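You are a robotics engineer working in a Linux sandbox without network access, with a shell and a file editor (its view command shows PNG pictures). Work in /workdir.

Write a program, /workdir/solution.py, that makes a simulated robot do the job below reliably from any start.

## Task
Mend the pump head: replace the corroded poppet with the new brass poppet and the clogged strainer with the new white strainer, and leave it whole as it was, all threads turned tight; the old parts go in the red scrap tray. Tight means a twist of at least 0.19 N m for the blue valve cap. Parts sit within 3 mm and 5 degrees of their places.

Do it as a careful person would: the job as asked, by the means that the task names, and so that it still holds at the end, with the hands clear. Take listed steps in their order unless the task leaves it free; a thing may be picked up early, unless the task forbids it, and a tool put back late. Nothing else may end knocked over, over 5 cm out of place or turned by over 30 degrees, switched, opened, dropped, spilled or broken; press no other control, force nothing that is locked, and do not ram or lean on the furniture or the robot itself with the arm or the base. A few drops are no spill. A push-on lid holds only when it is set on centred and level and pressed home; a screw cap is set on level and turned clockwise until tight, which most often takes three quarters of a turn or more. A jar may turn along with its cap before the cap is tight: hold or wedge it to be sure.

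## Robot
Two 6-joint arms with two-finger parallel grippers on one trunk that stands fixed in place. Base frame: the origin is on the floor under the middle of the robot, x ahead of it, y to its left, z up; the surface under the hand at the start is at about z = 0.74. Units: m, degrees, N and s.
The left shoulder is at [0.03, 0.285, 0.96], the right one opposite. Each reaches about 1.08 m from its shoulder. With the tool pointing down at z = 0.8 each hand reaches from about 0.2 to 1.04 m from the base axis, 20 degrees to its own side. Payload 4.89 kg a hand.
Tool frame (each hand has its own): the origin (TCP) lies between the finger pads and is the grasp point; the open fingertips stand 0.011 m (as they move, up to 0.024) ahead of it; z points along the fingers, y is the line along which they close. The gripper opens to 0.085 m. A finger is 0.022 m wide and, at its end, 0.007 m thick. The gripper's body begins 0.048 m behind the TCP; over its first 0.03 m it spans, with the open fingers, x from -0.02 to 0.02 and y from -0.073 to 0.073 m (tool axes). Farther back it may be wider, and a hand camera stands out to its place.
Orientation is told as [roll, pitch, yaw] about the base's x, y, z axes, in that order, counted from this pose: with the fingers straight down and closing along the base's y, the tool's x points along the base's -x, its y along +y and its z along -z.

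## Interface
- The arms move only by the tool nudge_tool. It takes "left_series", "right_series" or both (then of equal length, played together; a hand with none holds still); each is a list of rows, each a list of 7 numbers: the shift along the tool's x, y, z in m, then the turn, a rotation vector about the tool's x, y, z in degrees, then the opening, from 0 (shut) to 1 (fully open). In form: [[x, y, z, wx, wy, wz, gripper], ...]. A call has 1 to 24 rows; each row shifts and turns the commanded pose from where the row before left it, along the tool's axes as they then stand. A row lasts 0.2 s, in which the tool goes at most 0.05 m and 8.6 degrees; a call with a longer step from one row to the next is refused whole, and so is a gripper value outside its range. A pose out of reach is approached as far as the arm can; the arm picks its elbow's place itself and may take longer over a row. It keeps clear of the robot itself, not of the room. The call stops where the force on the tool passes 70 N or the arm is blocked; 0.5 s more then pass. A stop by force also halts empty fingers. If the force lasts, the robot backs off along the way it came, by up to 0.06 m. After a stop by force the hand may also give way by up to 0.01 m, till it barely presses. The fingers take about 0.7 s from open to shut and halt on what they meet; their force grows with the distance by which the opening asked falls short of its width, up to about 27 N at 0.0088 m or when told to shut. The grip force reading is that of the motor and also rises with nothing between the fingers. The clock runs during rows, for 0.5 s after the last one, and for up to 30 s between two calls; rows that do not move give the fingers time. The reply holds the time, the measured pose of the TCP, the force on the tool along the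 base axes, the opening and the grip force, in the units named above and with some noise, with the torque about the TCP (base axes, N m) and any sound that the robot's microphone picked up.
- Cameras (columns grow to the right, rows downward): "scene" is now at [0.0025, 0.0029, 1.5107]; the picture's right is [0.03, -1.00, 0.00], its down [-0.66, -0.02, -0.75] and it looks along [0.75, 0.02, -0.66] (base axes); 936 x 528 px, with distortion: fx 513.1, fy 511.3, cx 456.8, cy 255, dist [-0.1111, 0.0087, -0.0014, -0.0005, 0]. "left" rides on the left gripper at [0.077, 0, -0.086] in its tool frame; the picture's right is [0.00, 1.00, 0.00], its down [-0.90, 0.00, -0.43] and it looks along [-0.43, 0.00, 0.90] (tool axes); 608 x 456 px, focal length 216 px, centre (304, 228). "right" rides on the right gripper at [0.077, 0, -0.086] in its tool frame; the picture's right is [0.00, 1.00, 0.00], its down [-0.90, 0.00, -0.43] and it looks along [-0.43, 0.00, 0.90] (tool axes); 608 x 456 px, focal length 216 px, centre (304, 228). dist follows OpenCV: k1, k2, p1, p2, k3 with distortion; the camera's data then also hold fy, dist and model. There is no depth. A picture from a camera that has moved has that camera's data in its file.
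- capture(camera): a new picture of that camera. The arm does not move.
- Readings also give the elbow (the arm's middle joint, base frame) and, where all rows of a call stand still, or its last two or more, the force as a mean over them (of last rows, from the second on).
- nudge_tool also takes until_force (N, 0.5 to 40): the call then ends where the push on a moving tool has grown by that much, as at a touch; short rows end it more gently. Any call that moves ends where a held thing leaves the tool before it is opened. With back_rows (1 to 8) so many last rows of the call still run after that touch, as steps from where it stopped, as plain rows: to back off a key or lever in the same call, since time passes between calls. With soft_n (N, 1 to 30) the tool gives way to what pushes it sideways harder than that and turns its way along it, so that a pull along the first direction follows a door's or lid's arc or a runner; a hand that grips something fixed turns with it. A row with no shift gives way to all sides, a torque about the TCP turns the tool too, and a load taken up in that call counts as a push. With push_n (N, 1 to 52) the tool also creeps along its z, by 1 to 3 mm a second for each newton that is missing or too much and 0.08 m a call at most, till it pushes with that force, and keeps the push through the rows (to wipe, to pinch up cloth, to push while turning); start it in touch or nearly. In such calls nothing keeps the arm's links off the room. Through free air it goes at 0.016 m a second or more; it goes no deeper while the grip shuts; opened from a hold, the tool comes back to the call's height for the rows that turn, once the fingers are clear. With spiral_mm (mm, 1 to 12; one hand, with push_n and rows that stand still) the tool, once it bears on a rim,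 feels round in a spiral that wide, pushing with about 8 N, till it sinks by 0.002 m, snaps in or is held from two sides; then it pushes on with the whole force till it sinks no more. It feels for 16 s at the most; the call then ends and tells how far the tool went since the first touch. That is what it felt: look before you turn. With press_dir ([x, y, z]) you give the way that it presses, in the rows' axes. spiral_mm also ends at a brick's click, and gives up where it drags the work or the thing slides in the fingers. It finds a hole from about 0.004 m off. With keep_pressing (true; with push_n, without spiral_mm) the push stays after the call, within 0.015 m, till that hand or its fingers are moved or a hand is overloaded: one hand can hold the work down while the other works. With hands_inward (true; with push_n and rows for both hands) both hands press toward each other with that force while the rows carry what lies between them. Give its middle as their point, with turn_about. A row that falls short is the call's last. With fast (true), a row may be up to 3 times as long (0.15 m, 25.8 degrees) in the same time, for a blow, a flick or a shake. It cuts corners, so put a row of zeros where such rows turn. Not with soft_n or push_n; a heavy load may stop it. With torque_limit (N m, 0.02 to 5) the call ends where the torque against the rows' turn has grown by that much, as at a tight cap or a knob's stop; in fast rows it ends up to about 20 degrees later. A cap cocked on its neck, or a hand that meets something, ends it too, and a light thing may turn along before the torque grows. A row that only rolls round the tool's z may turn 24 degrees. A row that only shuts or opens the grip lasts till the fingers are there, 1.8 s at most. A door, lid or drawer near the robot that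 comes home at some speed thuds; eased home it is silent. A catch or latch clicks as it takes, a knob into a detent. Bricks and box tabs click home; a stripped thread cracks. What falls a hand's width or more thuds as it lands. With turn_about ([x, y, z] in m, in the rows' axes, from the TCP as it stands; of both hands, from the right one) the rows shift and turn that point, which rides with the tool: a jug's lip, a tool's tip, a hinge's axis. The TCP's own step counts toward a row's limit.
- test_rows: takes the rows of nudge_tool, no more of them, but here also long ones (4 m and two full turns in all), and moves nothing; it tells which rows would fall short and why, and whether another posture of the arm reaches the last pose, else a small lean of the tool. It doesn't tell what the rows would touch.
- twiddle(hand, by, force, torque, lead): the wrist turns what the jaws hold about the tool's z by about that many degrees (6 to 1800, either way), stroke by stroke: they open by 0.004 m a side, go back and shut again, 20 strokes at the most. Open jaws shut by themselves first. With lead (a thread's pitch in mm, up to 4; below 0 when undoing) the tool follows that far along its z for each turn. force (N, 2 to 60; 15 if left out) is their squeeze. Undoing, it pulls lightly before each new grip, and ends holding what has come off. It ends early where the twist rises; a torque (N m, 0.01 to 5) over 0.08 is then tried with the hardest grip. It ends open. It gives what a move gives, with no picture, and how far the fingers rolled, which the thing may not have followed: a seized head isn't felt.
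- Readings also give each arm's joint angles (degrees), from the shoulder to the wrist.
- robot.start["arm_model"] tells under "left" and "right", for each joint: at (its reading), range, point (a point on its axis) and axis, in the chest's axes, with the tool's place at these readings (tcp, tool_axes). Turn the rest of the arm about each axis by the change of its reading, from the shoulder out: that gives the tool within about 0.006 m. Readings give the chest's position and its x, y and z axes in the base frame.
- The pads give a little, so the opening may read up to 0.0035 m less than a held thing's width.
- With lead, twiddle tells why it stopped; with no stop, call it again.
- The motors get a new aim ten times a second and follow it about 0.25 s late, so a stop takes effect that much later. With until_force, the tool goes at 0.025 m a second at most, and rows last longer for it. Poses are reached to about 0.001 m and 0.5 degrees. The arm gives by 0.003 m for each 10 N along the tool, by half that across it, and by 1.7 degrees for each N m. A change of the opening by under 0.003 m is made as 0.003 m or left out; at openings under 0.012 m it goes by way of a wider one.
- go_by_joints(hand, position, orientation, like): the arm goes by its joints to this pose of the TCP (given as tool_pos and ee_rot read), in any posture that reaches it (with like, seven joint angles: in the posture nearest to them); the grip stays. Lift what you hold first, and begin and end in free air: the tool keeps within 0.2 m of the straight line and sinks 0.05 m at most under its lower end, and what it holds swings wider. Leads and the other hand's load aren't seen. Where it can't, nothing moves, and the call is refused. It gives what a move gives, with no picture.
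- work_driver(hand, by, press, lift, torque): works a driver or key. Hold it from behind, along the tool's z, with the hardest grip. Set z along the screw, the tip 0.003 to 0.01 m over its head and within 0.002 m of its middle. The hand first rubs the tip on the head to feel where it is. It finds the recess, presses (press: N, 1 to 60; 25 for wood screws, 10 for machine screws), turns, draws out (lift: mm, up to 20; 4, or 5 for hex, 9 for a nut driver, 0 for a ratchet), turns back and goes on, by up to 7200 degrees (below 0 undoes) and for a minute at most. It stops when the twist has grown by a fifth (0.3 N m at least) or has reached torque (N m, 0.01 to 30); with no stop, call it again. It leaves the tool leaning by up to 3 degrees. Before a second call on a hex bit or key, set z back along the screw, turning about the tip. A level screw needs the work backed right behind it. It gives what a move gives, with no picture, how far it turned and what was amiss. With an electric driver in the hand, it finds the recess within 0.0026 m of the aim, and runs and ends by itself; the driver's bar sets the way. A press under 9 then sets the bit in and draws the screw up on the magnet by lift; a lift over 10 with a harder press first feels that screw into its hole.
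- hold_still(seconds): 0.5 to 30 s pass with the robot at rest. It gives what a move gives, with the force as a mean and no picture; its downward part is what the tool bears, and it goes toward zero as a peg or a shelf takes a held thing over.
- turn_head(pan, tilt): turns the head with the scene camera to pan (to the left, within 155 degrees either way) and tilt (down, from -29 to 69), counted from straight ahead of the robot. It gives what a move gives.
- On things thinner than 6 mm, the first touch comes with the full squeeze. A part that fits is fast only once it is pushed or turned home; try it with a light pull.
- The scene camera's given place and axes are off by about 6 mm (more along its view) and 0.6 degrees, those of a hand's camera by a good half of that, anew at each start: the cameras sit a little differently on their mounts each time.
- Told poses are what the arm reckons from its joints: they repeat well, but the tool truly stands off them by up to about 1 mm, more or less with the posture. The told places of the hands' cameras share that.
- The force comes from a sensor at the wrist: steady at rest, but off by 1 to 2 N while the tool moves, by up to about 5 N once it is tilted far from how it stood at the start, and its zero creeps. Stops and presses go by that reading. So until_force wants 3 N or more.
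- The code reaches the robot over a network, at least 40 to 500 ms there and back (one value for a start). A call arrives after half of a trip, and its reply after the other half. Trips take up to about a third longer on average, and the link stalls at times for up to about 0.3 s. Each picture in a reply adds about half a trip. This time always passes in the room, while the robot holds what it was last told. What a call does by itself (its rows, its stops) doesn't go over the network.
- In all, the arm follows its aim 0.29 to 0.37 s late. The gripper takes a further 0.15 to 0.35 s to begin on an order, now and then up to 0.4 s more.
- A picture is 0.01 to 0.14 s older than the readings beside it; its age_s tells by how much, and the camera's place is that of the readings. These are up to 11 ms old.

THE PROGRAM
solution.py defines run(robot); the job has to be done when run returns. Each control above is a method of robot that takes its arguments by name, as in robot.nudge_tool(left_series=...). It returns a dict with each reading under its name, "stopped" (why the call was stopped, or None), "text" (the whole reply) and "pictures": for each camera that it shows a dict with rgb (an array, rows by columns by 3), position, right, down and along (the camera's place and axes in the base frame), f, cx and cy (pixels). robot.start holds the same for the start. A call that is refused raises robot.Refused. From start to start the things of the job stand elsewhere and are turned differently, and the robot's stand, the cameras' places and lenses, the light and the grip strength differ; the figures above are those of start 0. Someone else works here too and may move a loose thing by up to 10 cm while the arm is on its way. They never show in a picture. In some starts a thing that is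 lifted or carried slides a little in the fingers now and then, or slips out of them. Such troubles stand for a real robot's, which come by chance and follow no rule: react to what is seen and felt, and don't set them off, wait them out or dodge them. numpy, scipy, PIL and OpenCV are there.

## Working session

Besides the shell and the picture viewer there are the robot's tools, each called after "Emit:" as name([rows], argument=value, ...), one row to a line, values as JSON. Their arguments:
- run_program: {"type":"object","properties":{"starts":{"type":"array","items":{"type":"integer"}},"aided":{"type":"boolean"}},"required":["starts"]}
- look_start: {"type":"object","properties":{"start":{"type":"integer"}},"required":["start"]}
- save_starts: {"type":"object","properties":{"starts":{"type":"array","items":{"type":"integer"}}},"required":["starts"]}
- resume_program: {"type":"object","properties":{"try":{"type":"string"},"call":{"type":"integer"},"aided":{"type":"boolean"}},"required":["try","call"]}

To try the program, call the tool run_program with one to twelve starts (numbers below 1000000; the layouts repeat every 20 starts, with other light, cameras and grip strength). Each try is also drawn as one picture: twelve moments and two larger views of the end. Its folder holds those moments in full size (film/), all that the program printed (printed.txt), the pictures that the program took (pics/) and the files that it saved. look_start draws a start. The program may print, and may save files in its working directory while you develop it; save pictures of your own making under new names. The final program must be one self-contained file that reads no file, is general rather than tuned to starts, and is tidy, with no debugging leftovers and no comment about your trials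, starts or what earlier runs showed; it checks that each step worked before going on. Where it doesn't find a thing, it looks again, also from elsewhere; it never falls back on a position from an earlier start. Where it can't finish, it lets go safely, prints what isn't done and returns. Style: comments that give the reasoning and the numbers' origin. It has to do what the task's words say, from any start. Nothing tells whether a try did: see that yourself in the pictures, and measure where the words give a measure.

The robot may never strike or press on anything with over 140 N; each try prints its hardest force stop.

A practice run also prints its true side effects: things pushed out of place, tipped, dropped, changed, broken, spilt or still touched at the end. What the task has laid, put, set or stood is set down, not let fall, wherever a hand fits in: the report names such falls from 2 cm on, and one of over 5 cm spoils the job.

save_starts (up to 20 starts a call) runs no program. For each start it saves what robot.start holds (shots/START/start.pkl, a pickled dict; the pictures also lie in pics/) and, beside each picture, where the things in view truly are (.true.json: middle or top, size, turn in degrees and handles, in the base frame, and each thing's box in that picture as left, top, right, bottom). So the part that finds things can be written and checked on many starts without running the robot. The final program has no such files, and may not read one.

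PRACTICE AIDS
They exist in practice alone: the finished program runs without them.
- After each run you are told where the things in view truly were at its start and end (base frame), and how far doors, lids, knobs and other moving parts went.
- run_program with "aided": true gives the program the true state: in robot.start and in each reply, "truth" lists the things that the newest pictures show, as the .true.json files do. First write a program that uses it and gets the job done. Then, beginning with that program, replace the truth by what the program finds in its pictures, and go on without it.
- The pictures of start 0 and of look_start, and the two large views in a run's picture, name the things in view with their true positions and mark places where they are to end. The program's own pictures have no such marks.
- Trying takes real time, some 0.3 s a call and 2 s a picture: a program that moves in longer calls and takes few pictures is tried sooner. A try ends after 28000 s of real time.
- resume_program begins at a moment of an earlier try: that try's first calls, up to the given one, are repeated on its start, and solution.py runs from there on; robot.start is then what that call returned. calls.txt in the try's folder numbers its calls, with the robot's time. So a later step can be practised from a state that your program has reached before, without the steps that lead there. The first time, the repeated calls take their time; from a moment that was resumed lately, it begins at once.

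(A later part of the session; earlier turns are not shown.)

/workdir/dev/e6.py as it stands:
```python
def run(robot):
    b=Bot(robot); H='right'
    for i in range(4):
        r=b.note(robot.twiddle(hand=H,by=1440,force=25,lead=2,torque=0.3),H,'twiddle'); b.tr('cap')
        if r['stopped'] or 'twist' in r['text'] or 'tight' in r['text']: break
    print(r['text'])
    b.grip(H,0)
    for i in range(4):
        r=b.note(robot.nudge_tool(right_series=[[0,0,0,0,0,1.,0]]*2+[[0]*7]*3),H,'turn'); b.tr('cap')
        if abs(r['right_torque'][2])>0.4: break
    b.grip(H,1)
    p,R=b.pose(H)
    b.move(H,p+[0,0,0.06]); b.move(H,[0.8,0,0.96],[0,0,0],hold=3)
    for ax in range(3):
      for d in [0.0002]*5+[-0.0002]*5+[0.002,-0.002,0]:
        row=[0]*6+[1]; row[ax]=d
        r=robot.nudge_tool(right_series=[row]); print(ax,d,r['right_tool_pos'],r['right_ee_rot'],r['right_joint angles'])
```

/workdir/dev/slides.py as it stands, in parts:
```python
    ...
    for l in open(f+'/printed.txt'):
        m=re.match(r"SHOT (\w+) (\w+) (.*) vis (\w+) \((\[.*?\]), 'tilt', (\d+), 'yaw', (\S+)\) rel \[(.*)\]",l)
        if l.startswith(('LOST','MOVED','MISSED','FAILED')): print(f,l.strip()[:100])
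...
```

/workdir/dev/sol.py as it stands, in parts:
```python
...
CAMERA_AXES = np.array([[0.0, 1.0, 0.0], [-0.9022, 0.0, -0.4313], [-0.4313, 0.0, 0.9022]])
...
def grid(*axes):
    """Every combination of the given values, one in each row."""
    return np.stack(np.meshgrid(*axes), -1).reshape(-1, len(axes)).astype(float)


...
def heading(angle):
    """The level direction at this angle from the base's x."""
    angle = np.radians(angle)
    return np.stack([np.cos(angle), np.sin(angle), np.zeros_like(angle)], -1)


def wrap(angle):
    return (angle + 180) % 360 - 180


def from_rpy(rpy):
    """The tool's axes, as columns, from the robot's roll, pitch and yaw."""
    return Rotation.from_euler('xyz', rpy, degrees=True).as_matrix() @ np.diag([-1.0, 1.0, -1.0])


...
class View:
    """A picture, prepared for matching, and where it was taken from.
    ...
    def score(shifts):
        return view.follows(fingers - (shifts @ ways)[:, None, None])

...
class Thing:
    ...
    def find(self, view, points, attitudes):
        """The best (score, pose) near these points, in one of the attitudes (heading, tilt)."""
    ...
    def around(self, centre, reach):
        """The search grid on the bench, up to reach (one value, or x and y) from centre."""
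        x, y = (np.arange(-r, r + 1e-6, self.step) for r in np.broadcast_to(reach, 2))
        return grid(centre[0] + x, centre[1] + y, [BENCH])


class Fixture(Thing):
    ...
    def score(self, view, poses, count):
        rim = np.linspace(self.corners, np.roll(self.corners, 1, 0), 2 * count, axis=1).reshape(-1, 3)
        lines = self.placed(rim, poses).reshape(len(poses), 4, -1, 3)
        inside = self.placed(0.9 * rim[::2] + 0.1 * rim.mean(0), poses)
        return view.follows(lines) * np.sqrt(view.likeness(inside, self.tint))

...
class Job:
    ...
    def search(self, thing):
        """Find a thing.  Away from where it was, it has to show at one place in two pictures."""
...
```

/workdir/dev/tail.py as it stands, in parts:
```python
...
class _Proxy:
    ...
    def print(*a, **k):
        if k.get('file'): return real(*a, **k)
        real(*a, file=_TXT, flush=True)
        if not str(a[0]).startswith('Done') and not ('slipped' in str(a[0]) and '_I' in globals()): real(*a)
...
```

```bash
cd /workdir; sed -n 860,1290p solution.py
```

```text
        arm.grip(0)
        arm.settle(above)
        height = arm.feel_down(touch[2] - 0.008)
        arm.rise(above[2] - arm.pos[2])
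        return None if height is None else height - touch[2]

    def feel_pump(self, height):
        """The same for the pump's topmost part, expected at this height over the well."""
        return self.feel_top(self.main, self.well + UP * height, tool_axes())

    # ------------------------------------------------------------ taking

    @staticmethod
    def grip_point(part, rot):
        """Where the TCP goes to take a part off the bench."""
        if not part.lying:
            return part.pose[:3] + UP * part.hold
        # Across the middle of its last cylinder, or by its ends; the fingertips just off the bench.
        foot, axis = part.ends(part.pose)
        span = part.span(rot)
        middle = foot + axis * (span / 2 if span == part.height else np.mean(part.cylinders[-1][1:]))
        lowest = part.pose[2] + 0.001 - tip_reach(span) * rot[2, 2] + 0.011 * abs(rot[2, 0])
        return middle + rot[:, 2] * max(lowest - middle[2], 0.005) / rot[2, 2]

    @staticmethod
    def righting(axis):
        """How to turn up a held part with this axis (tool frame): (lean, quarter turns still lacking).

        Near the bench the camera limits the lean to 26 one way and the gripper's body to 78 the
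        other, so one grip turns a part by a quarter at most.  The lean is None if it can't help.
        """
        for lacking in (0, 1):
            lean = wrap(np.degrees(np.arctan2(-axis[0], -axis[2])) + 90 * lacking)
            if -78 < lean < 27 and abs(axis[1]) < 0.2:
                return lean, lacking
        return None, 2

    def best_grasp(self, part, wanted):
        """The (arm, rot, shift) to take a part off the bench with.

        Where there is room that is the wanted arm, square on and with no lean.  Close to something
        else the part may be taken 6 mm off the middle of the pads, or 20 degrees askew of them.
        """
        blocks, axis = self.blocks(part), part.ends(part.pose)[1]
        if part.lying:
            angles = grid(part.pose[3] + np.arange(0, 360, 90), [0, 20, -20], [26, 12, 0, -12, -26])
        else:
            angles = grid(np.arange(-165, 166, 15), [0], [0, 8, 14, 20, 26, -12, -24])
        options = []
        for arm, (yaw, skew, lean), aside in itertools.product(self.arms, angles, (0, 0.006, -0.006)):
            rot, shift = tool_axes(yaw + skew, lean), aside * heading(yaw + skew)
            pos, span = self.grip_point(part, rot) + shift, part.span(rot)
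            if not arm.reaches(pos, rot):
                continue
            gap = room(np.vstack([arm.balls(pos, rot, width) for width in (span, clear_of(span))]), blocks)
            # A cost of 100 is one more set-down on the way.
            ends_at, lacking = self.righting(axis @ tool_axes(yaw, lean))
            cost = 100 * (lacking + (arm is not wanted or ends_at is None or abs(ends_at) > 1 or lacking > 0))
            cost += 0.1 * abs(wrap(yaw) - self.yaw) + abs(lean) + 10 * abs(skew) + 2000 * abs(aside)
            if gap > 0.002:
                options.append((cost + 1500 * max(0, 0.02 - gap), arm, rot, shift))
        if not options:
            raise Stuck(f'no hand can get at the {part.name}')
        return min(options, key=lambda option: option[0])[1:]

    def take_from_bench(self, part, wanted):
        """The arm that now holds the part; None if the part was not as it was thought to be."""
        arm, rot, shift = self.best_grasp(part, wanted)
        self.travel(arm, self.grip_point(part, rot) + shift + UP * HOVER, rot, clear_of(part.span(rot)))
        noted = part.pose
        if not self.spot(part, arm.look(), noted):
            part.place = None
            return None
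        if apart(part.pose, noted) > 0.012 or part.ends(part.pose)[1] @ part.ends(noted)[1] < 0.97:
            return None     # too far from the place, or over 14 degrees from the way, that was planned for
        if part.doubtful and not part.lying and rot[2, 2] < -0.999:
            self.feel_ends(part, arm, rot)
            return None
        pos = self.grip_point(part, rot) + shift
        arm.go([(pos + UP * (HOVER - 0.015), rot)])
        arm.settle(pos + UP * (HOVER - 0.015))
        taken = (arm.go([(pos, rot)], 0.008, until_force=6)
                 and self.close_on(part, arm, part.span(rot), *part.ends(part.pose)))
        if not taken:
            part.place, part.fell = None, True      # it may have been misjudged, or knocked over
        arm.rise(pos[2] + HOVER - arm.pos[2])
        return arm if taken else None

    def feel_ends(self, part, arm, rot):
        """Find out which end of a hollow part is up: the shut fingers sink into the open one."""
        upside_down = self.feel_top(arm, part.pose[:3] + UP * part.height, rot) is None
        if upside_down != (part.pose[4] > 90):
            part.pose = part.swapped(part.pose)
        part.doubtful = False

    @staticmethod
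    def close_on(part, arm, span, foot, axis):
        """Grip the part at full force, which takes 9 mm less than its span.  False if it's missed."""
        arm.grip(span - 0.009 if span > 0.02 else 0)
        own_axis, excess = axis @ arm.rot, arm.read('opening') - span
        if not -0.003 < excess < (0.012 if 0.2 < abs(own_axis[1]) < 0.98 else 0.003):
            arm.grip(clear_of(span))
            return False
        # The pads have centred it, and squared it with them unless it has wedged askew.
        middle = (foot + axis * part.height / 2 - arm.measured()[0]) @ arm.rot * [1, 0, 1]
        squared = unit(own_axis * ([0, 1, 0] if span == part.height else [1, 0, 1]))
        arm.load_axis = squared if excess < 0.003 else own_axis
        arm.load, arm.load_foot, arm.load_span = part, middle - arm.load_axis * part.height / 2, span
        part.place = 'hand'
        return True

    def over_pump(self, height, gap, yaw=0.0):
        """Bring the open fingers down round the pump's axis, the TCP to this height."""
        arm = self.main
        above = np.array([*self.well[:2], self.stack_top() + 0.038])
        self.travel(arm, above, tool_axes(yaw), gap)
        arm.settle(above)
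        return arm.rise(height - above[2], 0.008, until_force=6)

    def take_from_pump(self, part):
        """The arm that now holds the part; None if the part is not in its seat, or not yet free."""
        arm, foot = self.main, self.well + UP * part.seat
        if not (self.over_pump(foot[2] + part.hold, clear_of(part.width))
                and self.close_on(part, arm, part.width, foot, UP)):
            arm.rise(0.04)
            part.lose(self.well)
            return None
        if self.lift_out():
            return arm
        if part is self.cap:    # caught by the very start of the thread, it has to be run in a little
            arm.roll_to(-60, PITCH, 12, torque_limit=RUNNING)
        self.release(arm)
        part.place = 'pump'
        if part is not self.cap:
            raise Stuck(f'the {part.name} does not come out of the pump')
        self.unscrew(1)
        return None

    def lift_out(self):
        """Draw the held part clear of the pump with a light pull.  False if it is fast."""
        arm = self.main
        foot = arm.pos + arm.rot @ arm.load_foot
        return arm.rise(self.stack_top() + SLIDE - foot[2], 0.005, until_force=2 * TOUCH)

    # ------------------------------------------------------------ putting down

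    def best_landing(self, arm, points, angles, cost):
        """The (pos, rot) that puts the load on one of the points most cheaply; None if none can.

        cost takes the point and the room round the load, and may give None to rule it out.
        """
        blocks, options = self.blocks(), []
        for yaw, lean in angles:
            rot = tool_axes(yaw, lean)
            hanging = arm.load_points(np.zeros(3), rot)[:, :3]
            under = np.array([*hanging[:, :2].mean(0), hanging[:, 2].min()])
            for point in points:
                pos = point - under
                if not arm.reaches(pos, rot) or arm.spare(pos - 0.03 * rot[:, 2], rot) < 0.005:
                    continue
                price = cost(point, room(arm.load_points(pos, rot), blocks))
                gap = -1 if price is None else room(arm.balls(pos, rot, clear_of(arm.load_span)), blocks)
                if gap > 0.004:
                    options.append((price + 0.0005 * abs(yaw) + 5 * max(0, 0.015 - gap), pos, rot))
        return min(options, key=lambda option: option[0])[1:] if options else None

    def bench_landing(self, arm, next_arm, toward):
        """A free place near the pump, where next_arm can take the load upright from above."""
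        lean = self.righting(arm.load_axis)[0]
        if lean is None:    # it stays as it is, but with its top toward the robot, for the next grip
            lean = yaw_lean(arm.rot)[1]
            top = tool_axes(0, lean) @ arm.load_axis - [0.01, 0, 0]
            angles = [(wrap(yaw - np.degrees(np.arctan2(top[1], top[0]))), lean) for yaw in (160, 180, 200)]
        else:
            angles = [(yaw, lean) for yaw in ((0,) if lean > -30 else (-60, -30, 30, 60))]

        def cost(point, free):
            if free < 0.04 or next_arm.spare(point + UP * 0.12, tool_axes()) < 0.01:
                return None
            return apart(point, toward) - 2 * min(free, 0.07) + 0.5 * max(0, self.well[0] - 0.1 - point[0])

        # No nearer than 0.08 m to the bench's front edge.
        x, y = self.well[:2]
        points = grid(x + np.arange(-0.17, 0.05, 0.02), y + np.arange(-0.4, 0.41, 0.02), [BENCH])
        landing = self.best_landing(arm, points, angles, cost)
        if landing is None:
            raise Stuck(f'there is no room to put the {arm.load.name} down')
        return landing

    def tray_landing(self, arm):
        """A place on the tray's floor, toward one of its ends so as to leave room at the other."""
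        floor = grid(np.linspace(-0.03, 0.03, 5), np.linspace(-0.06, 0.06, 9), [TRAY_FLOOR])
        points, ends = (Fixture.placed(own, self.tray.pose[None])[0]
                        for own in (floor, grid([0], [-0.035, 0.035], [0])))
        angles = [(self.tray.pose[3] + turn, yaw_lean(arm.rot)[1]) for turn in (0, -90, 90)]
        return self.best_landing(arm, points, angles, lambda point, free:
                                 None if free < 0.008 else 3 * apart(ends, point).min() - min(free, 0.02))

    def set_down(self, arm, choose):
        """Put the load down where choose says, and look how it stands.  False if there is no place."""
        part = arm.load
        for _ in range(5):
            landing = choose()
            if landing is None:
                return False
            pos, rot = landing
            self.travel(arm, pos + UP * HOVER, rot)
            if self.anything_moved(arm):
                continue
            if arm.go([(pos + UP * SLIDE, rot)], 0.01, until_force=TOUCH):
                break
            self.unseen.append((*pos[:2], 0, 0, 0, 0.05, BENCH + 0.05))
            arm.rise(0.03)
        else:
            raise Stuck(f'something is in the way wherever the {part.name} is to go')
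        self.unseen = []
        if arm.feel_down(pos[2] - 0.012) is None:
            raise Stuck(f'nothing bears the {part.name} where the bench should be')
        middle = arm.load_foot + arm.load_axis * part.height / 2
        part.lose(arm.pos + arm.rot @ middle, arm.rot @ arm.load_axis)
        self.release(arm)
        if yaw_lean(arm.rot)[1] > -30:      # leant farther, the camera looks past it
            self.spot(part, arm.look(), part.pose)
        return True

    def anything_moved(self, arm):
        """Look again at the things near the hand that its camera can see."""
        view, moved = arm.look(), False
        for thing in [self.tray] + [part for part in self.parts if part.place == 'bench']:
            noted = thing.pose
            if apart(noted, arm.pos) < 0.2 and view.shows(noted[None, :3] + UP * 0.04, self.blocks(thing))[0]:
                moved |= self.spot(thing, view, noted) and apart(thing.pose, noted) > 0.01
        return moved

    @staticmethod
    def release(arm):
        """Open, and draw the fingers back along themselves until they are above any part."""
        arm.load = None
        arm.grip(clear_of(arm.load_span))
        back = -0.03 * arm.rot[:, 2] if abs(yaw_lean(arm.rot)[1]) > 30 else 0
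        arm.go([(arm.pos + back, arm.rot), (arm.pos + back + UP * 0.05, arm.rot)], 0.02)

    def insert(self, aside):
        """Lower the held part into its seat.  False, with the part lifted out, if it won't go home.

        It is not let go before it is home: on the rim of the seat, 6 mm higher, it would topple.
        A cap that has slid in the fingers is home early; that shows, as the thread holds it.
        """
        arm, rot = self.main, tool_axes()
        part = arm.load
        home = self.well + UP * part.seat - rot @ arm.load_foot
        above = home + [aside, 0, self.stack_top() + SLIDE + 0.002 - self.well[2] - part.seat]
        self.travel(arm, above, rot)
        arm.settle(above)
        height = arm.feel_down(home[2] - 0.008)
        if height is not None and 0.0015 < height - home[2] < 0.012:
            arm.send(np.zeros((3, 6)), spiral_mm=4, push_n=8)
            height = arm.pos[2]
        if (height is None or height - home[2] > 0.003) and self.lift_out():
            return False
        self.release(arm)
        part.place = 'pump'
        return True

    # ------------------------------------------------------------ steps

    def carry(self, part, goal):
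        """Bring a part to the 'bench', the 'tray' or the 'pump', by way of the bench if need be.

        Setting it down and taking it anew serves to pass it to the other arm, to stand it up, and
        to get it square in the fingers again after it has slid.
        """
        misses = itertools.cycle((0, 0.002, -0.002))    # the camera is least sure of its x
        for _ in range(24):
            if part.place is None:
                self.search(part)
            if part.place == goal and (goal != 'pump' or self.seated(part)):
                return
            toward = self.tray.pose if goal == 'tray' else self.well
            last = self.main
            if goal == 'tray':
                last = max(self.arms, key=lambda arm: arm.spare(toward[:3], tool_axes()))
            try:
                arm = self.take_from_pump(part) if part.place == 'pump' else self.take_from_bench(part, last)
                if arm is None:
                    continue
                upright = arm.load_axis[2] < -0.999
                if goal == 'pump' and arm is last and upright and self.insert(next(misses)):
                    continue
                if goal == 'tray' and self.set_down(arm, lambda: self.tray_landing(arm)):
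                    continue
                self.set_down(arm, lambda: self.bench_landing(arm, last, toward))
            except Slipped as slip:
                print(f'Looking again, as {slip}.')
                self.note_slip(part, slip.arm)
        raise Stuck(f'the {part.name} could not be brought to the {goal}')

    def note_slip(self, part, arm):
        part.lose(arm.pos)
        part.fell, part.doubtful = True, part.hollow
        self.robot.hold_still(seconds=3)        # till it has stopped rolling
        arm.rise(0.03)

    def seated(self, part):
        """Feel whether the part's top is where it belongs."""
        error = self.feel_pump(part.seat + part.height)
        return error is not None and abs(error) < LEVEL

    def stroke(self, start, end, **options):
        """Grip the cap at one yaw, turn it to another and open again.  False if it was stopped."""
        arm = self.main
        arm.roll_to(start)
        arm.settle(self.well + UP * (WELL - 0.01))
        arm.grip(0)
        if abs(arm.read('opening') - self.cap.width) > 0.004:
            raise Stuck('the cap is not between the fingers')
        whole = arm.roll_to(end, PITCH, 12, **options)
        arm.grip(clear_of(self.cap.width))
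        return whole

    def unscrew(self, first=4):
        """Turn the cap back until it stands loose on the neck, three pitches above tight."""
        for strokes in (first, 2, 2):       # four strokes are a little over three turns
            if not self.over_pump(self.well[2] + WELL - 0.01, clear_of(self.cap.width)):
                break
            for _ in range(strokes):
                self.stroke(*STROKE, torque_limit=1.5)
            self.main.rise(0.04)
            if self.seated(self.cap):
                return
        raise Stuck('the cap does not unscrew')

    def screw(self):
        """Run the loose cap down and tighten it.  False if it doesn't end tight and as low as it was."""
        arm = self.main
        if not self.over_pump(self.well[2] + WELL - 0.01, clear_of(self.cap.width)):
            return False
        # Six strokes are the three turns, and up to one more before the thread catches.
        tight = False
        if not all(self.stroke(*STROKE[::-1], torque_limit=RUNNING) for _ in range(6)):
            # The twist then grows by some 0.02 N m a degree: go on in small steps, from a new grip.
            arm.roll_to(30)
            arm.settle(self.well + UP * (WELL - 0.01))
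            zero = arm.read('torque')[2]
            arm.grip(0)
            twists = []
            for yaw in np.arange(28.5, -45, -1.5):
                arm.roll_to(yaw)
                twists.append(arm.read('torque')[2] - zero)
                tight = min(twists[-2:]) > TIGHT - 0.04 and twists[-1] > TIGHT
                if tight or twists[-1] > 2 * TIGHT:
                    break
            arm.grip(clear_of(self.cap.width))
        arm.rise(0.04)
        error = self.feel_pump(WELL)
        return tight and error is not None and abs(error) < LEVEL

    def close_pump(self):
        for _ in range(3):
            self.carry(self.cap, 'pump')
            if self.screw():
                return
            self.unscrew()
            self.carry(self.cap, 'bench')
        raise Stuck('the cap does not screw down tight')

    def survey(self):
        self.find_cameras()
        self.find_pump()
        # Nothing is taken apart before all that is needed has been seen from close by.
        for thing in (self.tray, self.new_poppet, self.new_strainer):
            self.search(thing)

    def open_pump(self):
        self.unscrew()
        self.carry(self.cap, 'bench')

    def check_scrap(self):
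        self.search(self.tray)
        for part in (self.old_strainer, self.old_poppet):
            self.search(part)
            self.carry(part, 'tray')

    def steps(self):
        return [('find the pump and the parts', self.survey),
                ('take off the cap', self.open_pump),
                ('scrap the clogged strainer', lambda: self.carry(self.old_strainer, 'tray')),
                ('take out the spring', lambda: self.carry(self.spring, 'bench')),
                ('scrap the corroded poppet', lambda: self.carry(self.old_poppet, 'tray')),
                ('fit the brass poppet', lambda: self.carry(self.new_poppet, 'pump')),
                ('refit the spring', lambda: self.carry(self.spring, 'pump')),
                ('fit the white strainer', lambda: self.carry(self.new_strainer, 'pump')),
                ('screw the cap tight', self.close_pump),
                ('see that the old parts are in the tray', self.check_scrap)]

    def withdraw(self):
        """Leave the hands empty and clear.  What one still holds goes on the bench, or else is
        lowered until something bears it."""
        for arm in self.arms:
            if arm.load:
                with contextlib.suppress(Stuck, Slipped):
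                    self.set_down(arm, lambda: self.bench_landing(arm, arm, arm.pos))
            if arm.load:
                arm.feel_down(BENCH + 0.02)
                self.release(arm)
            elif arm.pos[2] < 0.95:
                arm.grip(max(arm.gap, arm.read('opening') + 0.01))
                arm.rise(0.04)
        for arm in self.arms:
            self.park(arm)


def run(robot):
    job = Job(robot)
    steps = job.steps()
    try:
        while steps:
            steps[0][1]()
            print(f'Done: {steps.pop(0)[0]}.')
    except (Stuck, robot.Refused) as trouble:
        print(f'Stopped: {trouble}.  Not done: {"; ".join(name for name, _ in steps)}.')
    try:
        job.withdraw()
    except (Stuck, Slipped, robot.Refused) as trouble:
        print(f'The hands could not be drawn back: {trouble}.')
```

```bash
cd /workdir; grep -l -i "slipped" runs/0{18,20,23,25,26}_*/printed.txt 2>/dev/null | while read f; do echo "== $f"; grep -i -B1 -A1 "slipped" $f | head -8; done; cat dev/b5.py; cat dev/mk.sh; cat dev/tail.py | head -120
```

```text
== runs/018_start45/printed.txt
The brass poppet slipped out of the fingers.
calls 304 cpu 35
== runs/020_start4/printed.txt
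The brass poppet slipped out of the fingers.
Stopped: the left arm was held up on its way.  Not done: fit the brass poppet; refit the spring; fit the white strainer; screw the cap tight; see that the old parts are in the tray.
== runs/020_start52/printed.txt
The spring slipped out of the fingers.
Stopped: no hand can get at the spring.  Not done: refit the spring; fit the white strainer; screw the cap tight; see that the old parts are in the tray.
== runs/020_start54/printed.txt
The valve cap slipped out of the fingers.
Stopped: the valve cap could not be brought to the bench.  Not done: take off the cap; scrap the clogged strainer; take out the spring; scrap the corroded poppet; fit the brass poppet; refit the spring; fit the white strainer; screw the cap tight; see that the old parts are in the tray.
== runs/023_start52/printed.txt
The valve cap slipped out of the fingers.
calls 343 cpu 89
== runs/023_start60/printed.txt
The spring slipped out of the fingers.
Stopped: the spring is nowhere to be seen.  Not done: refit the spring; fit the white strainer; screw the cap tight; see that the old parts are in the tray.
== runs/026_start83/printed.txt
Done: scrap the corroded poppet.
Looking again, as the brass poppet slipped out of the fingers.
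Done: fit the brass poppet.
== runs/026_start89/printed.txt
Done: refit the spring.
Looking again, as the white strainer slipped out of the fingers.
Done: fit the white strainer.
# experiment: parts are let go right above the pump; only the outcome is logged
def _truth_of(job,part):
    for yaw in (0,120):
        job.main.rise(0.0); job.cross(job.main,job.well+[-0.07,0,0.13],tool_axes(yaw),FULL)
        r=job.robot._r.capture(camera=job.main.name)
        for t in r['truth']:
            if t['name']==_NAMES.get(part.name,part.name) and 'centre' in t: return np.array(t['centre'])-job.well,t['tilt']
    return None,None
def _experiment(robot):
    job=Job(robot); job.survey(); job.unscrew(); arm=job.main
    rng=np.random.default_rng(int(robot.start['pictures']['scene']['rgb'].sum()))
    def drops(part,goal,n):
        for _ in range(n):
            foot=job.well+UP*part.seat
            job.over_pump(foot[2]+part.hold,clear_of(part.width)); assert job.close_on(part,arm,part.width,foot,UP)
            h=rng.uniform(0.035,0.055); off=rng.normal(0,0.0015,2)
            arm.rise(h,0.005); 
            if foot[2]+h>job.stack_top()+0.002: arm.go([(arm.pos+[*off,0],arm.rot)])
            arm.load=None; arm.grip(part.width+0.012); part.lose(job.well); part.fell=True
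            robot.hold_still(seconds=2); arm.grip(FULL); arm.rise(0.03)
            at,tilt=_truth_of(job,part)
            print('FELL',part.name,round(h,3),at if at is None else at.round(3),tilt)
            if at is None or apart(at,np.zeros(3))>0.003 or abs(at[2]-part.seat-part.height/2)>0.002:
                if at is not None and at[2]>-0.08: raise Stuck('lodged')
                break
            part.place='pump'
        job.carry(part,goal)
    try:
        job.carry(job.cap,'bench')
        drops(job.old_strainer,'tray',2); drops(job.spring,'bench',2); drops(job.old_poppet,'tray',3)
    except (Stuck,Slipped) as s: print('STUCK',s)
#!/bin/sh
cd /workdir/dev; cat sol.py tail.py $1 > ../solution.py; python -m py_compile ../solution.py && echo ok


# ================= development logging (not part of the program) =================
import pickle as _pk, sys as _sys, time as _time, traceback as _tb
np.set_printoptions(precision=4, suppress=True, linewidth=250)
_LOG = []; _TXT = None; _ST = dict(n=0, truth={}, job=None)
def _say(*a):
    print(*a, file=_TXT, flush=True)
def _where():
    f = _sys._getframe(2); names = []
    while f:
        n = f.f_code.co_name
        if not n.startswith(('_', '<')) and n not in ('send', 'play', 'run', 'call', 'main'): names.append(n)
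        f = f.f_back
    return '<'.join(names[:5])
class _Proxy:
    def __init__(s, robot): s._r = robot; s.start = robot.start; s.Refused = robot.Refused
    def __getattr__(s, name):
        fn = getattr(s._r, name)
        def call(**kw):
            w = _where()
            r = fn(**kw); _ST['n'] += 1
            for t in r.get('truth') or []:
                if 'centre' in t: _ST['truth'][t['name']] = t
            if name == 'capture':
                wt = _ST.get('watch')
                for t in (r.get('truth') or []) if wt else []:
                    if t['name'] == _NAMES.get(wt[0], wt[0]) and 'centre' in t:
                        _say('FELL', wt[0], 'from', np.round(wt[1], 3), 'to', np.round(np.array(t['centre']) - _ST['job'].well * [1, 1, 0] - [0, 0, BENCH], 3), 'tilt', t['tilt']); _ST['watch'] = None
                cam = kw['camera']; p = dict(r['pictures'][cam]); p['rgb'] = cv2.imencode('.png', p['rgb'][:, :, ::-1])[1].tobytes()
                arm = [a for a in _ST['job'].arms if a.name == cam]
                pose = arm[0].measured() if arm else None
                _LOG.append(dict(kind='shot', n=_ST['n'], cam=cam, tag=w, pic=p, truth=r.get('truth'), pose=pose, opening=arm[0].read('opening') if arm else None, mount=arm[0].camera if arm else None))
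                _say(f"{_ST['n']} {r.get('t', 0):.1f} SHOT#{sum(e['kind']=='shot' for e in _LOG)-1} {cam} [{w}]")
            else:
                h = 'left' if 'left_series' in kw else 'right'
                ex = [l[:130] for l in r['text'].split('\n') if not l.startswith(('left_', 'right_', 'chest', 'head', 't:')) and 'joints allow' not in l]
                opt = {k: v for k, v in kw.items() if not k.endswith('series')}
                rows = len(kw.get(h + '_series', []))
                _LOG.append(dict(kind='move', n=_ST['n'], hand=h, kw=kw, tag=w, reply={k: v for k, v in r.items() if k not in ('pictures', 'truth')}))
                _say(f"{_ST['n']} {r['t']:.1f} {h[0] if rows else name} x{rows} {r[h+'_tool_pos']} {r[h+'_ee_rot']} F{r[h+'_contact_force']} Tz {r[h+'_torque'][2]} op {r[h+'_opening']} {opt or ''} [{w}] {ex or ''}")
            return r
        return call
_NAMES = {'valve cap': 'blue valve cap', 'spring': 'valve spring'}
_find = Thing.find
def _logged_find(self, view, *a, **k):
    t0 = _time.process_time(); out = _find(self, view, *a, **k)
    t = _ST['truth'].get(_NAMES.get(self.name, self.name)); err = ''
    if t and out[1] is not None and isinstance(self, Part):
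        foot, axis = self.ends(out[1]); err = f"err {np.round(((foot + axis * self.height / 2)[:2] - t['centre'][:2]) * 1000, 1)} tilt {t['tilt']}"
    _say(f"     find {self.name} {out[0]:.2f} {out[1]} {err} cpu {_time.process_time()-t0:.1f}")
    return out
Thing.find = _logged_find
_init = Job.__init__
def _logged_init(self, robot): _init(self, robot); _ST['job'] = self
Job.__init__ = _logged_init
_run = run
def run(robot):
    global _TXT, print
    _TXT = open('log.txt', 'w'); real = print
    def print(*a, **k):
        if k.get('file'): return real(*a, **k)
        real(*a, file=_TXT, flush=True)
        if not str(a[0]).startswith('Done') and not ('slipped' in str(a[0]) and '_I' in globals()): real(*a)
    try:
        (_experiment if '_experiment' in globals() else _run)(_Proxy(robot))
    except Exception:
        print(_tb.format_exc()[-700:])
    finally:
        _pk.dump(_LOG, open('log.pkl', 'wb'))
        print('calls', _ST['n'], 'cpu', round(_time.process_time()))
```

```bash
cd /workdir; ls runs | sed 's/_start.*//' | sort | uniq -c | tail -15; ls runs/027_start7; cat dev/ed.py; cat dev/lg.sh; cat dev/sm.py
```

```text
      4 013
      4 014
     10 015
     10 016
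      4 017
     12 018
      3 019
     12 020
      1 021
      4 022
     12 023
      4 024
     12 025
     12 026
      8 027
calls.txt
film
film.png
log.pkl
log.txt
pics
printed.txt
solution.py
class Ed:
    def __init__(s,f='/workdir/dev/sol.py'): s.f=f; s.s=open(f).read()
    def rep(s,a,b):
        assert s.s.count(a)==1,(s.s.count(a),a)
        s.s=s.s.replace(a,b)
    def all(s,a,b):
        assert s.s.count(a)>=1,a
        s.s=s.s.replace(a,b)
    def between(s,a,b,new):
        assert s.s.count(a)==1,(s.s.count(a),a)
        i=s.s.index(a); j=s.s.index(b,i); s.s=s.s[:i]+new+s.s[j:]
    def save(s): open(s.f,'w').write(s.s)
#!/bin/sh
# compact log view: lg.sh run from to
sed -n "${2:-1},${3:-9999}p" /workdir/runs/$1/log.txt | sed -e 's/\["stopped in row \([0-9]*\) ([a-z]* hand): the force on the tool changed.*/TOUCH r\1/' -e "s/{'until_force': \([0-9.]*\)}/uf\1/" -e 's/\[go<cross<travel</[T</' -e 's/\[picture<look</[/' | cut -c1-${W:-200}
# sm.py prefix : one line for each run
import sys,re,glob,subprocess
for d in sorted(glob.glob(f'/workdir/runs/{sys.argv[1]}_*'),key=lambda s:int(s.split('start')[-1])):
    r=d.split('/')[-1]
    s=subprocess.run(['python','st.py',r],capture_output=True,text=True,cwd='/workdir/dev').stdout
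    done=s.count('|'); s=re.sub(r'\s+',' ',s)
    s=re.sub(r'\d+G([lr])\([^)]* l(-?\d+)\)(\d+)',lambda m:f"{m[1]}{m[3]}"+(f"^{m[2]}" if abs(int(m[2]))>2 else ''),s)
    s=re.sub(r'D[lr]\([^)]* l(-?\d+)\)',lambda m:'_'+(m[1] if abs(int(m[1]))>2 else ''),s)
    s=re.sub(r'([ISf])0\.(\d)(\d\d)(\d)',r'\1\3.\4',s); s=re.sub(r'\|\w+','|',s); s=re.sub(r'<<calls.*?>>','',s).replace(' _','_').replace('v v v | ','').replace(' | ','|')
    print('OK ' if done==10 else 'BAD',s)
```

```bash
cd /workdir; for r in 018 019 020 021 022 023 024 025 026; do echo -n "$r: "; for d in $(ls -d runs/${r}_* | sort -t t -k3 -n); do s=${d##*start}; n=$(grep -ci slipped $d/printed.txt); echo -n "$s($n) "; done; echo; done; for r in 018_start45 020_start4 020_start52 020_start54 023_start52 023_start60; do echo "== $r"; grep -n -i -B3 "slipped" runs/$r/log.txt | cut -c1-230 | head -5; grep FELL runs/$r/log.txt | head -2; done
```

```text
018: 40(0) 41(0) 42(0) 43(0) 44(0) 45(1) 46(0) 47(0) 48(0) 49(0) 50(0) 51(0) 
019: 3(1) 7(0) 10(0) 
020: 4(1) 11(0) 21(0) 25(0) 52(1) 53(0) 54(1) 55(0) 56(0) 57(0) 58(0) 59(0) 
021: 54(0) 
022: 1(0) 2(0) 3(1) 6(0) 
023: 4(0) 52(1) 54(0) 60(1) 61(0) 62(0) 63(0) 64(0) 65(0) 66(0) 67(0) 68(0) 
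024: 1(0) 2(1) 6(0) 7(0) 
025: 66(0) 69(0) 70(0) 71(0) 72(0) 73(0) 74(0) 75(0) 76(0) 77(0) 78(0) 79(0) 
026: 80(0) 81(0) 82(0) 83(1) 84(0) 85(0) 86(0) 87(0) 88(0) 89(1) 90(0) 91(0) 
== 018_start45
193-162 349.0 l x1 [0.8582, 0.2288, 0.78] [0.0, 0.0, 0.1] F[0.1, -0.1, -0.4] Tz 0.0 op 0.0115  [grip<close_on<take_from_bench<carry] 
194-163 350.9 l x6 [0.8582, 0.2289, 0.8397] [0.0, 0.0, 0.1] F[-0.1, -1.1, -1.6] Tz -0.02 op 0.0115  [go<rise<take_from_bench<carry] 
195-164 352.8 l x11 [0.8467, 0.1195, 0.9215] [0.0, 0.0, 0.1] F[0.2, -1.0, -0.9] Tz -0.02 op 0.0  [go<cross<travel<insert<carry] ['stopped in row 6 (left hand): the held thing left the tool; the commanded pose is now the measured o
196:The brass poppet slipped out of the fingers.
== 020_start4
149-125 267.8 l x1 [0.8489, 0.0817, 0.7799] [0.1, -0.3, -89.8] F[-0.1, 0.1, 0.8] Tz 0.01 op 0.0116  [grip<close_on<take_from_bench<carry] 
150-126 269.7 l x6 [0.8486, 0.0819, 0.8398] [0.1, -0.3, -89.8] F[0.3, 0.0, -0.8] Tz -0.01 op 0.0116  [go<rise<take_from_bench<carry] 
151-127 272.2 l x14 [0.787, 0.0665, 0.8402] [0.1, -0.3, -50.1] F[0.3, -0.2, 0.1] Tz 0.0 op 0.0  [go<cross<travel<set_down<carry] ['stopped in row 6 (left hand): the held thing left the tool; the commanded pose is now the measured 
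152:The brass poppet slipped out of the fingers.
== 020_start52
117-98 236.0 r x1 [0.8395, -0.0997, 0.8931] [-0.1, -0.2, -0.1] F[-1.5, -0.2, -0.1] Tz -0.01 op 0.0184  [grip<close_on<take_from_pump<carry] 
118-99 239.6 r x13 [0.8393, -0.0996, 0.9525] [-0.1, -0.2, -0.1] F[-0.7, -0.1, -1.2] Tz -0.03 op 0.0184 {'until_force': 8.0} [go<rise<lift_out<take_from_pump<carry] 
119-100 242.9 r x12 [0.8131, 0.0553, 0.8487] [-0.2, -0.1, -0.1] F[-0.7, -0.1, -0.6] Tz -0.02 op 0.0  [go<cross<travel<set_down<carry] ['heard: thud', 'stopped in row 10 (right hand): the held thing left the tool; the commanded pos
120:The spring slipped out of the fingers.
== 020_start54
88-75 168.4 r x8 [0.8407, -0.0008, 0.8977] [-0.1, 0.0, 0.0] F[-0.6, -0.7, -0.4] Tz 0.01 op 0.0813 {'until_force': 6} [go<rise<over_pump<take_from_pump<carry] 
89-76 170.6 r x1 [0.8402, -0.0008, 0.8976] [-0.1, 0.0, 0.0] F[-0.7, -0.7, -0.1] Tz 0.01 op 0.0567  [grip<close_on<take_from_pump<carry<open_pump] 
90-77 173.8 r x14 [0.8405, -0.0002, 0.9617] [0.0, -0.1, 0.0] F[-0.2, -0.3, -0.4] Tz -0.01 op 0.0465 {'until_force': 8.0} [go<rise<lift_out<take_from_pump<carry] ['stopped in row 13 (right hand): the held thing left the tool; the c
91:The valve cap slipped out of the fingers.
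== 023_start52
86-73 181.9 r x8 [0.8398, -0.1005, 0.8985] [0.0, 0.1, -0.1] F[-1.1, -0.4, 0.2] Tz -0.02 op 0.0821 {'until_force': 6} [go<rise<over_pump<take_from_pump<carry] 
87-74 184.3 r x1 [0.8398, -0.1004, 0.8986] [-0.1, 0.1, -0.1] F[-0.8, -0.2, -0.5] Tz -0.01 op 0.0568  [grip<close_on<take_from_pump<carry<open_pump] 
88-75 187.1 r x15 [0.84, -0.1006, 0.9478] [0.0, 0.0, -0.1] F[-1.5, 0.0, -0.3] Tz -0.03 op 0.0492 {'until_force': 8.0} [go<rise<lift_out<take_from_pump<carry] ['stopped in row 11 (right hand): the held thing left the tool; the comm
89:The valve cap slipped out of the fingers.
== 023_start60
166-139 328.4 r x1 [0.7097, 0.0815, 0.7706] [0.0, -0.2, 0.1] F[-0.1, 0.0, 0.9] Tz 0.0 op 0.0184  [grip<close_on<take_from_bench<carry] 
167-140 330.3 r x5 [0.7097, 0.0816, 0.831] [0.1, 0.2, 0.1] F[0.1, 0.7, 0.1] Tz -0.01 op 0.0184  [go<rise<take_from_bench<carry] 
168-141 332.3 r x11 [0.7954, 0.0275, 0.9506] [0.2, 0.2, 0.1] F[-0.4, 0.9, 0.1] Tz 0.02 op 0.0  [go<cross<travel<insert<carry] ['heard: thud, thud', 'stopped in row 7 (right hand): the held thing left the tool; the commanded pose i
169:The spring slipped out of the fingers.
```

```bash
cd /workdir; for s in 7 8 10 11 14 15; do echo == $s; grep FELL runs/027_start$s/printed.txt | tail -1; tail -3 runs/027_start$s/calls.txt | cut -c1-150; done
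python - <<'E'
import pickle,cv2,numpy as np
ims=[]
for s in (7,8,10,14,11,15):
    L=pickle.load(open(f'/workdir/runs/027_start{s}/log.pkl','rb'))
    import glob
    f=sorted(glob.glob(f'/workdir/runs/027_start{s}/pics/*.png'))[-1]
    im=cv2.imread(f); print(f,im.shape)
    ims.append(cv2.resize(im[60:330,154:454],None,fx=1.6,fy=1.6,interpolation=cv2.INTER_CUBIC))
cv2.imwrite('/workdir/dev/lodged.png',np.vstack([np.hstack(ims[:3]),np.hstack(ims[3:])]))
E
```

```text
== 7
FELL corroded poppet 0.047 [-0.017  0.002  0.015] 76
187 432.0 s nudge_tool
188 434.0 s nudge_tool
189 434.4 s capture
== 8
FELL corroded poppet 0.039 [-0.008  0.014  0.016] 77
172 349.1 s nudge_tool
173 350.9 s nudge_tool
174 350.9 s capture
== 10
FELL corroded poppet 0.051 [ 0.005 -0.014  0.015] 77
166 345.4 s nudge_tool
167 347.2 s nudge_tool
168 347.4 s capture
== 11
FELL clogged strainer 0.049 [-0.009  0.015  0.04 ] 51
106 244.9 s nudge_tool
107 246.8 s nudge_tool
108 247.0 s capture
== 14
FELL corroded poppet 0.044 [-0.01  -0.031  0.018] 89
168 356.6 s nudge_tool
169 358.4 s nudge_tool
170 358.5 s capture
== 15
FELL clogged strainer 0.05 [-0.016 -0.01   0.041] 54
107 230.5 s nudge_tool
108 232.4 s nudge_tool
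109 232.4 s capture
/workdir/runs/027_start7/pics/227_right.png (456, 608, 3)
/workdir/runs/027_start8/pics/208_right.png (456, 608, 3)
/workdir/runs/027_start10/pics/201_right.png (456, 608, 3)
/workdir/runs/027_start14/pics/205_right.png (456, 608, 3)
/workdir/runs/027_start11/pics/137_right.png (456, 608, 3)
/workdir/runs/027_start15/pics/135_right.png (456, 608, 3)
```

View /workdir/dev/lodged.png

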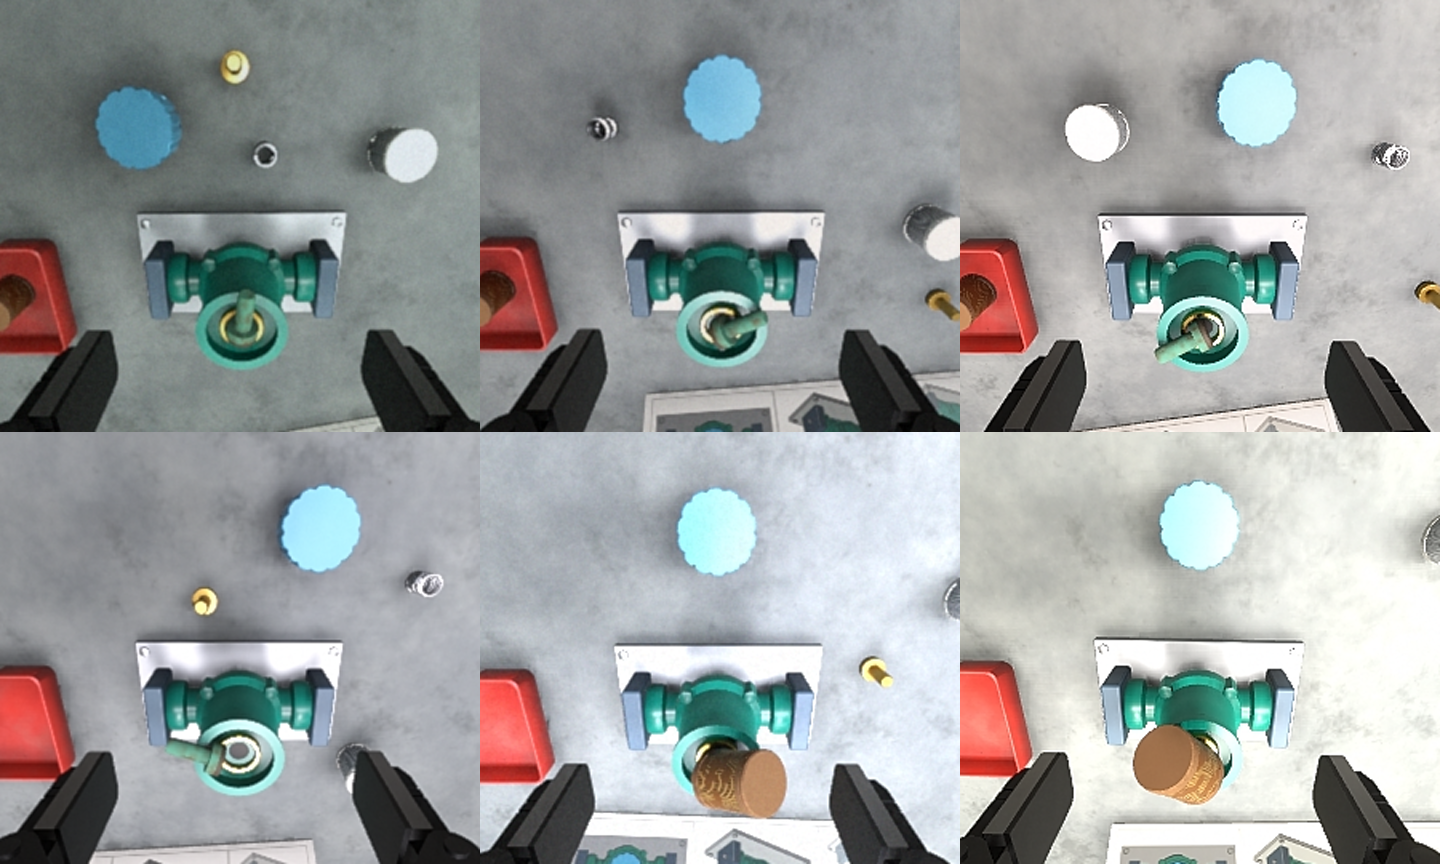

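```bash
cd /workdir/dev; cat > lod.py <<'E'
import pickle,cv2,glob,json,re,numpy as np,importlib.util
spec=importlib.util.spec_from_file_location('sol','/workdir/dev/sol.py'); S=importlib.util.module_from_spec(spec); spec.loader.exec_module(S)
np.set_printoptions(precision=3,suppress=True)
class R: start=pickle.load(open(glob.glob('/workdir/shots/*/start.pkl')[0],'rb'))
job=S.Job(R)
for s in (7,8,10,14,11,15):
    L=pickle.load(open(f'/workdir/runs/027_start{s}/log.pkl','rb'))
    mount=[e for e in L if e['kind']=='shot' and e['cam']=='right'][-1]['mount']
    last=[e for e in L if e['kind']=='move'][-1]['reply']
    f=sorted(glob.glob(f'/workdir/runs/027_start{s}/pics/*.png'))[-1]
    j=json.load(open(f[:-4]+'.json'))
    pic=dict(j,rgb=cv2.imread(f)[:,:,::-1])
    pos,rot=np.array(last['right_tool_pos']),S.from_rpy(last['right_ee_rot'])
    v=S.View(pic,pos+rot@mount,S.CAMERA_AXES@rot.T)
    well=pos-[-0.07,0,0.13]; well[2]=0.852
    true=[l for l in open(f'/workdir/runs/027_start{s}/printed.txt') if l.startswith('FELL')][-1].strip()
    c=np.array(re.search(r'\[(.*)\]',true)[1].split(),float)
    print(s,true,'heading',round(np.degrees(np.arctan2(c[1],c[0]))))
    for part,floor,tilt in ((job.old_poppet,0,77),(job.new_poppet,0,77),(job.old_strainer,0.01,52),(job.new_strainer,0.01,52)):
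        pts=part.around(well,0.036)*[1,1,0]+[0,0,well[2]+floor]
        sc,p=part.find(v,pts,[(a,tilt) for a in range(0,360,15)])
        g=S.grid(np.arange(0,360,5),np.arange(0.012,0.036,0.002))
        poses=np.c_[well+S.heading(g[:,0])*g[:,1:]+[0,0,floor],g[:,0],0*g[:,0]+tilt]
        r=part.score(v,poses,11); k=r.argmax()
        print('   ',part.name.ljust(17),'free %.2f'%sc,p[:2]-well[:2],round(S.wrap(p[3])),'| radial %.2f'%r[k],poses[k,:2]-well[:2],round(S.wrap(poses[k,3])))
E
python lod.py
```

```text
7 FELL corroded poppet 0.047 [-0.017  0.002  0.015] 76 heading 173
    corroded poppet   free 0.60 [-0.016  0.002] 175 | radial 0.52 [-0.016  0.001] 175
    brass poppet      free 0.22 [-0.007  0.007] 83 | radial 0.15 [-0.01   0.006] 150
    clogged strainer  free 0.16 [-0.018  0.001] 137 | radial 0.12 [-0.03  -0.005] -170
    white strainer    free 0.56 [0.03  0.008] 9 | radial 0.52 [0.032 0.   ] 0
8 FELL corroded poppet 0.039 [-0.008  0.014  0.016] 77 heading 120
    corroded poppet   free 0.39 [-0.013  0.023] -53 | radial 0.25 [-0.01   0.015] 125
    brass poppet      free 0.17 [-0.016  0.005] -52 | radial 0.13 [-0.016  0.003] 170
    clogged strainer  free 0.16 [-0.02   0.007] 10 | radial 0.11 [-0.012  0.   ] -180
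    white strainer    free 0.61 [-0.012  0.001] -177 | radial 0.55 [-0.012  0.   ] -180
10 FELL corroded poppet 0.051 [ 0.005 -0.014  0.015] 77 heading -70
    corroded poppet   free 0.34 [-0.006 -0.014] 66 | radial 0.18 [ 0.006 -0.017] -70
    brass poppet      free 0.16 [-0.016 -0.009] 63 | radial 0.09 [-0.014 -0.031] -115
    clogged strainer  free 0.15 [-0.02  -0.002] -41 | radial 0.11 [-0.012 -0.001] -175
    white strainer    free 0.59 [-0.019  0.008] -156 | radial 0.53 [-0.012 -0.001] -175
14 FELL corroded poppet 0.044 [-0.01  -0.031  0.018] 89 heading -108
    corroded poppet   free 0.31 [-0.01  -0.031] -112 | radial 0.23 [-0.013 -0.006] -155
    brass poppet      free 0.17 [-0.015  0.003] 173 | radial 0.16 [-0.015  0.004] 165
    clogged strainer  free 0.16 [-0.018  0.001] 146 | radial 0.12 [-0.015  0.004] 165
    white strainer    free 0.59 [-0.012  0.013] -165 | radial 0.38 [-0.012  0.001] 175
11 FELL clogged strainer 0.049 [-0.009  0.015  0.04 ] 51 heading 121
    corroded poppet   free 0.20 [-0.007 -0.   ] 66 | radial 0.15 [ 0.003 -0.034] -85
    brass poppet      free 0.40 [0.008 0.03 ] 79 | radial 0.32 [0.008 0.029] 75
    clogged strainer  free 0.83 [-0.006  0.015] 127 | radial 0.73 [-0.008  0.014] 120
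    white strainer    free 0.69 [-0.003  0.034] -145 | radial 0.28 [-0.012  0.   ] -180
15 FELL clogged strainer 0.05 [-0.016 -0.01   0.041] 54 heading -148
    corroded poppet   free 0.13 [-0.035 -0.013] 76 | radial 0.08 [0.012 0.032] 70
    brass poppet      free 0.32 [ 0.01  -0.002] -37 | radial 0.13 [ 0.007 -0.012] -60
    clogged strainer  free 0.94 [-0.015 -0.01 ] -149 | radial 0.84 [-0.016 -0.009] -150
    white strainer    free 0.71 [-0.011 -0.021] 162 | radial 0.19 [-0.011 -0.004] -160
```

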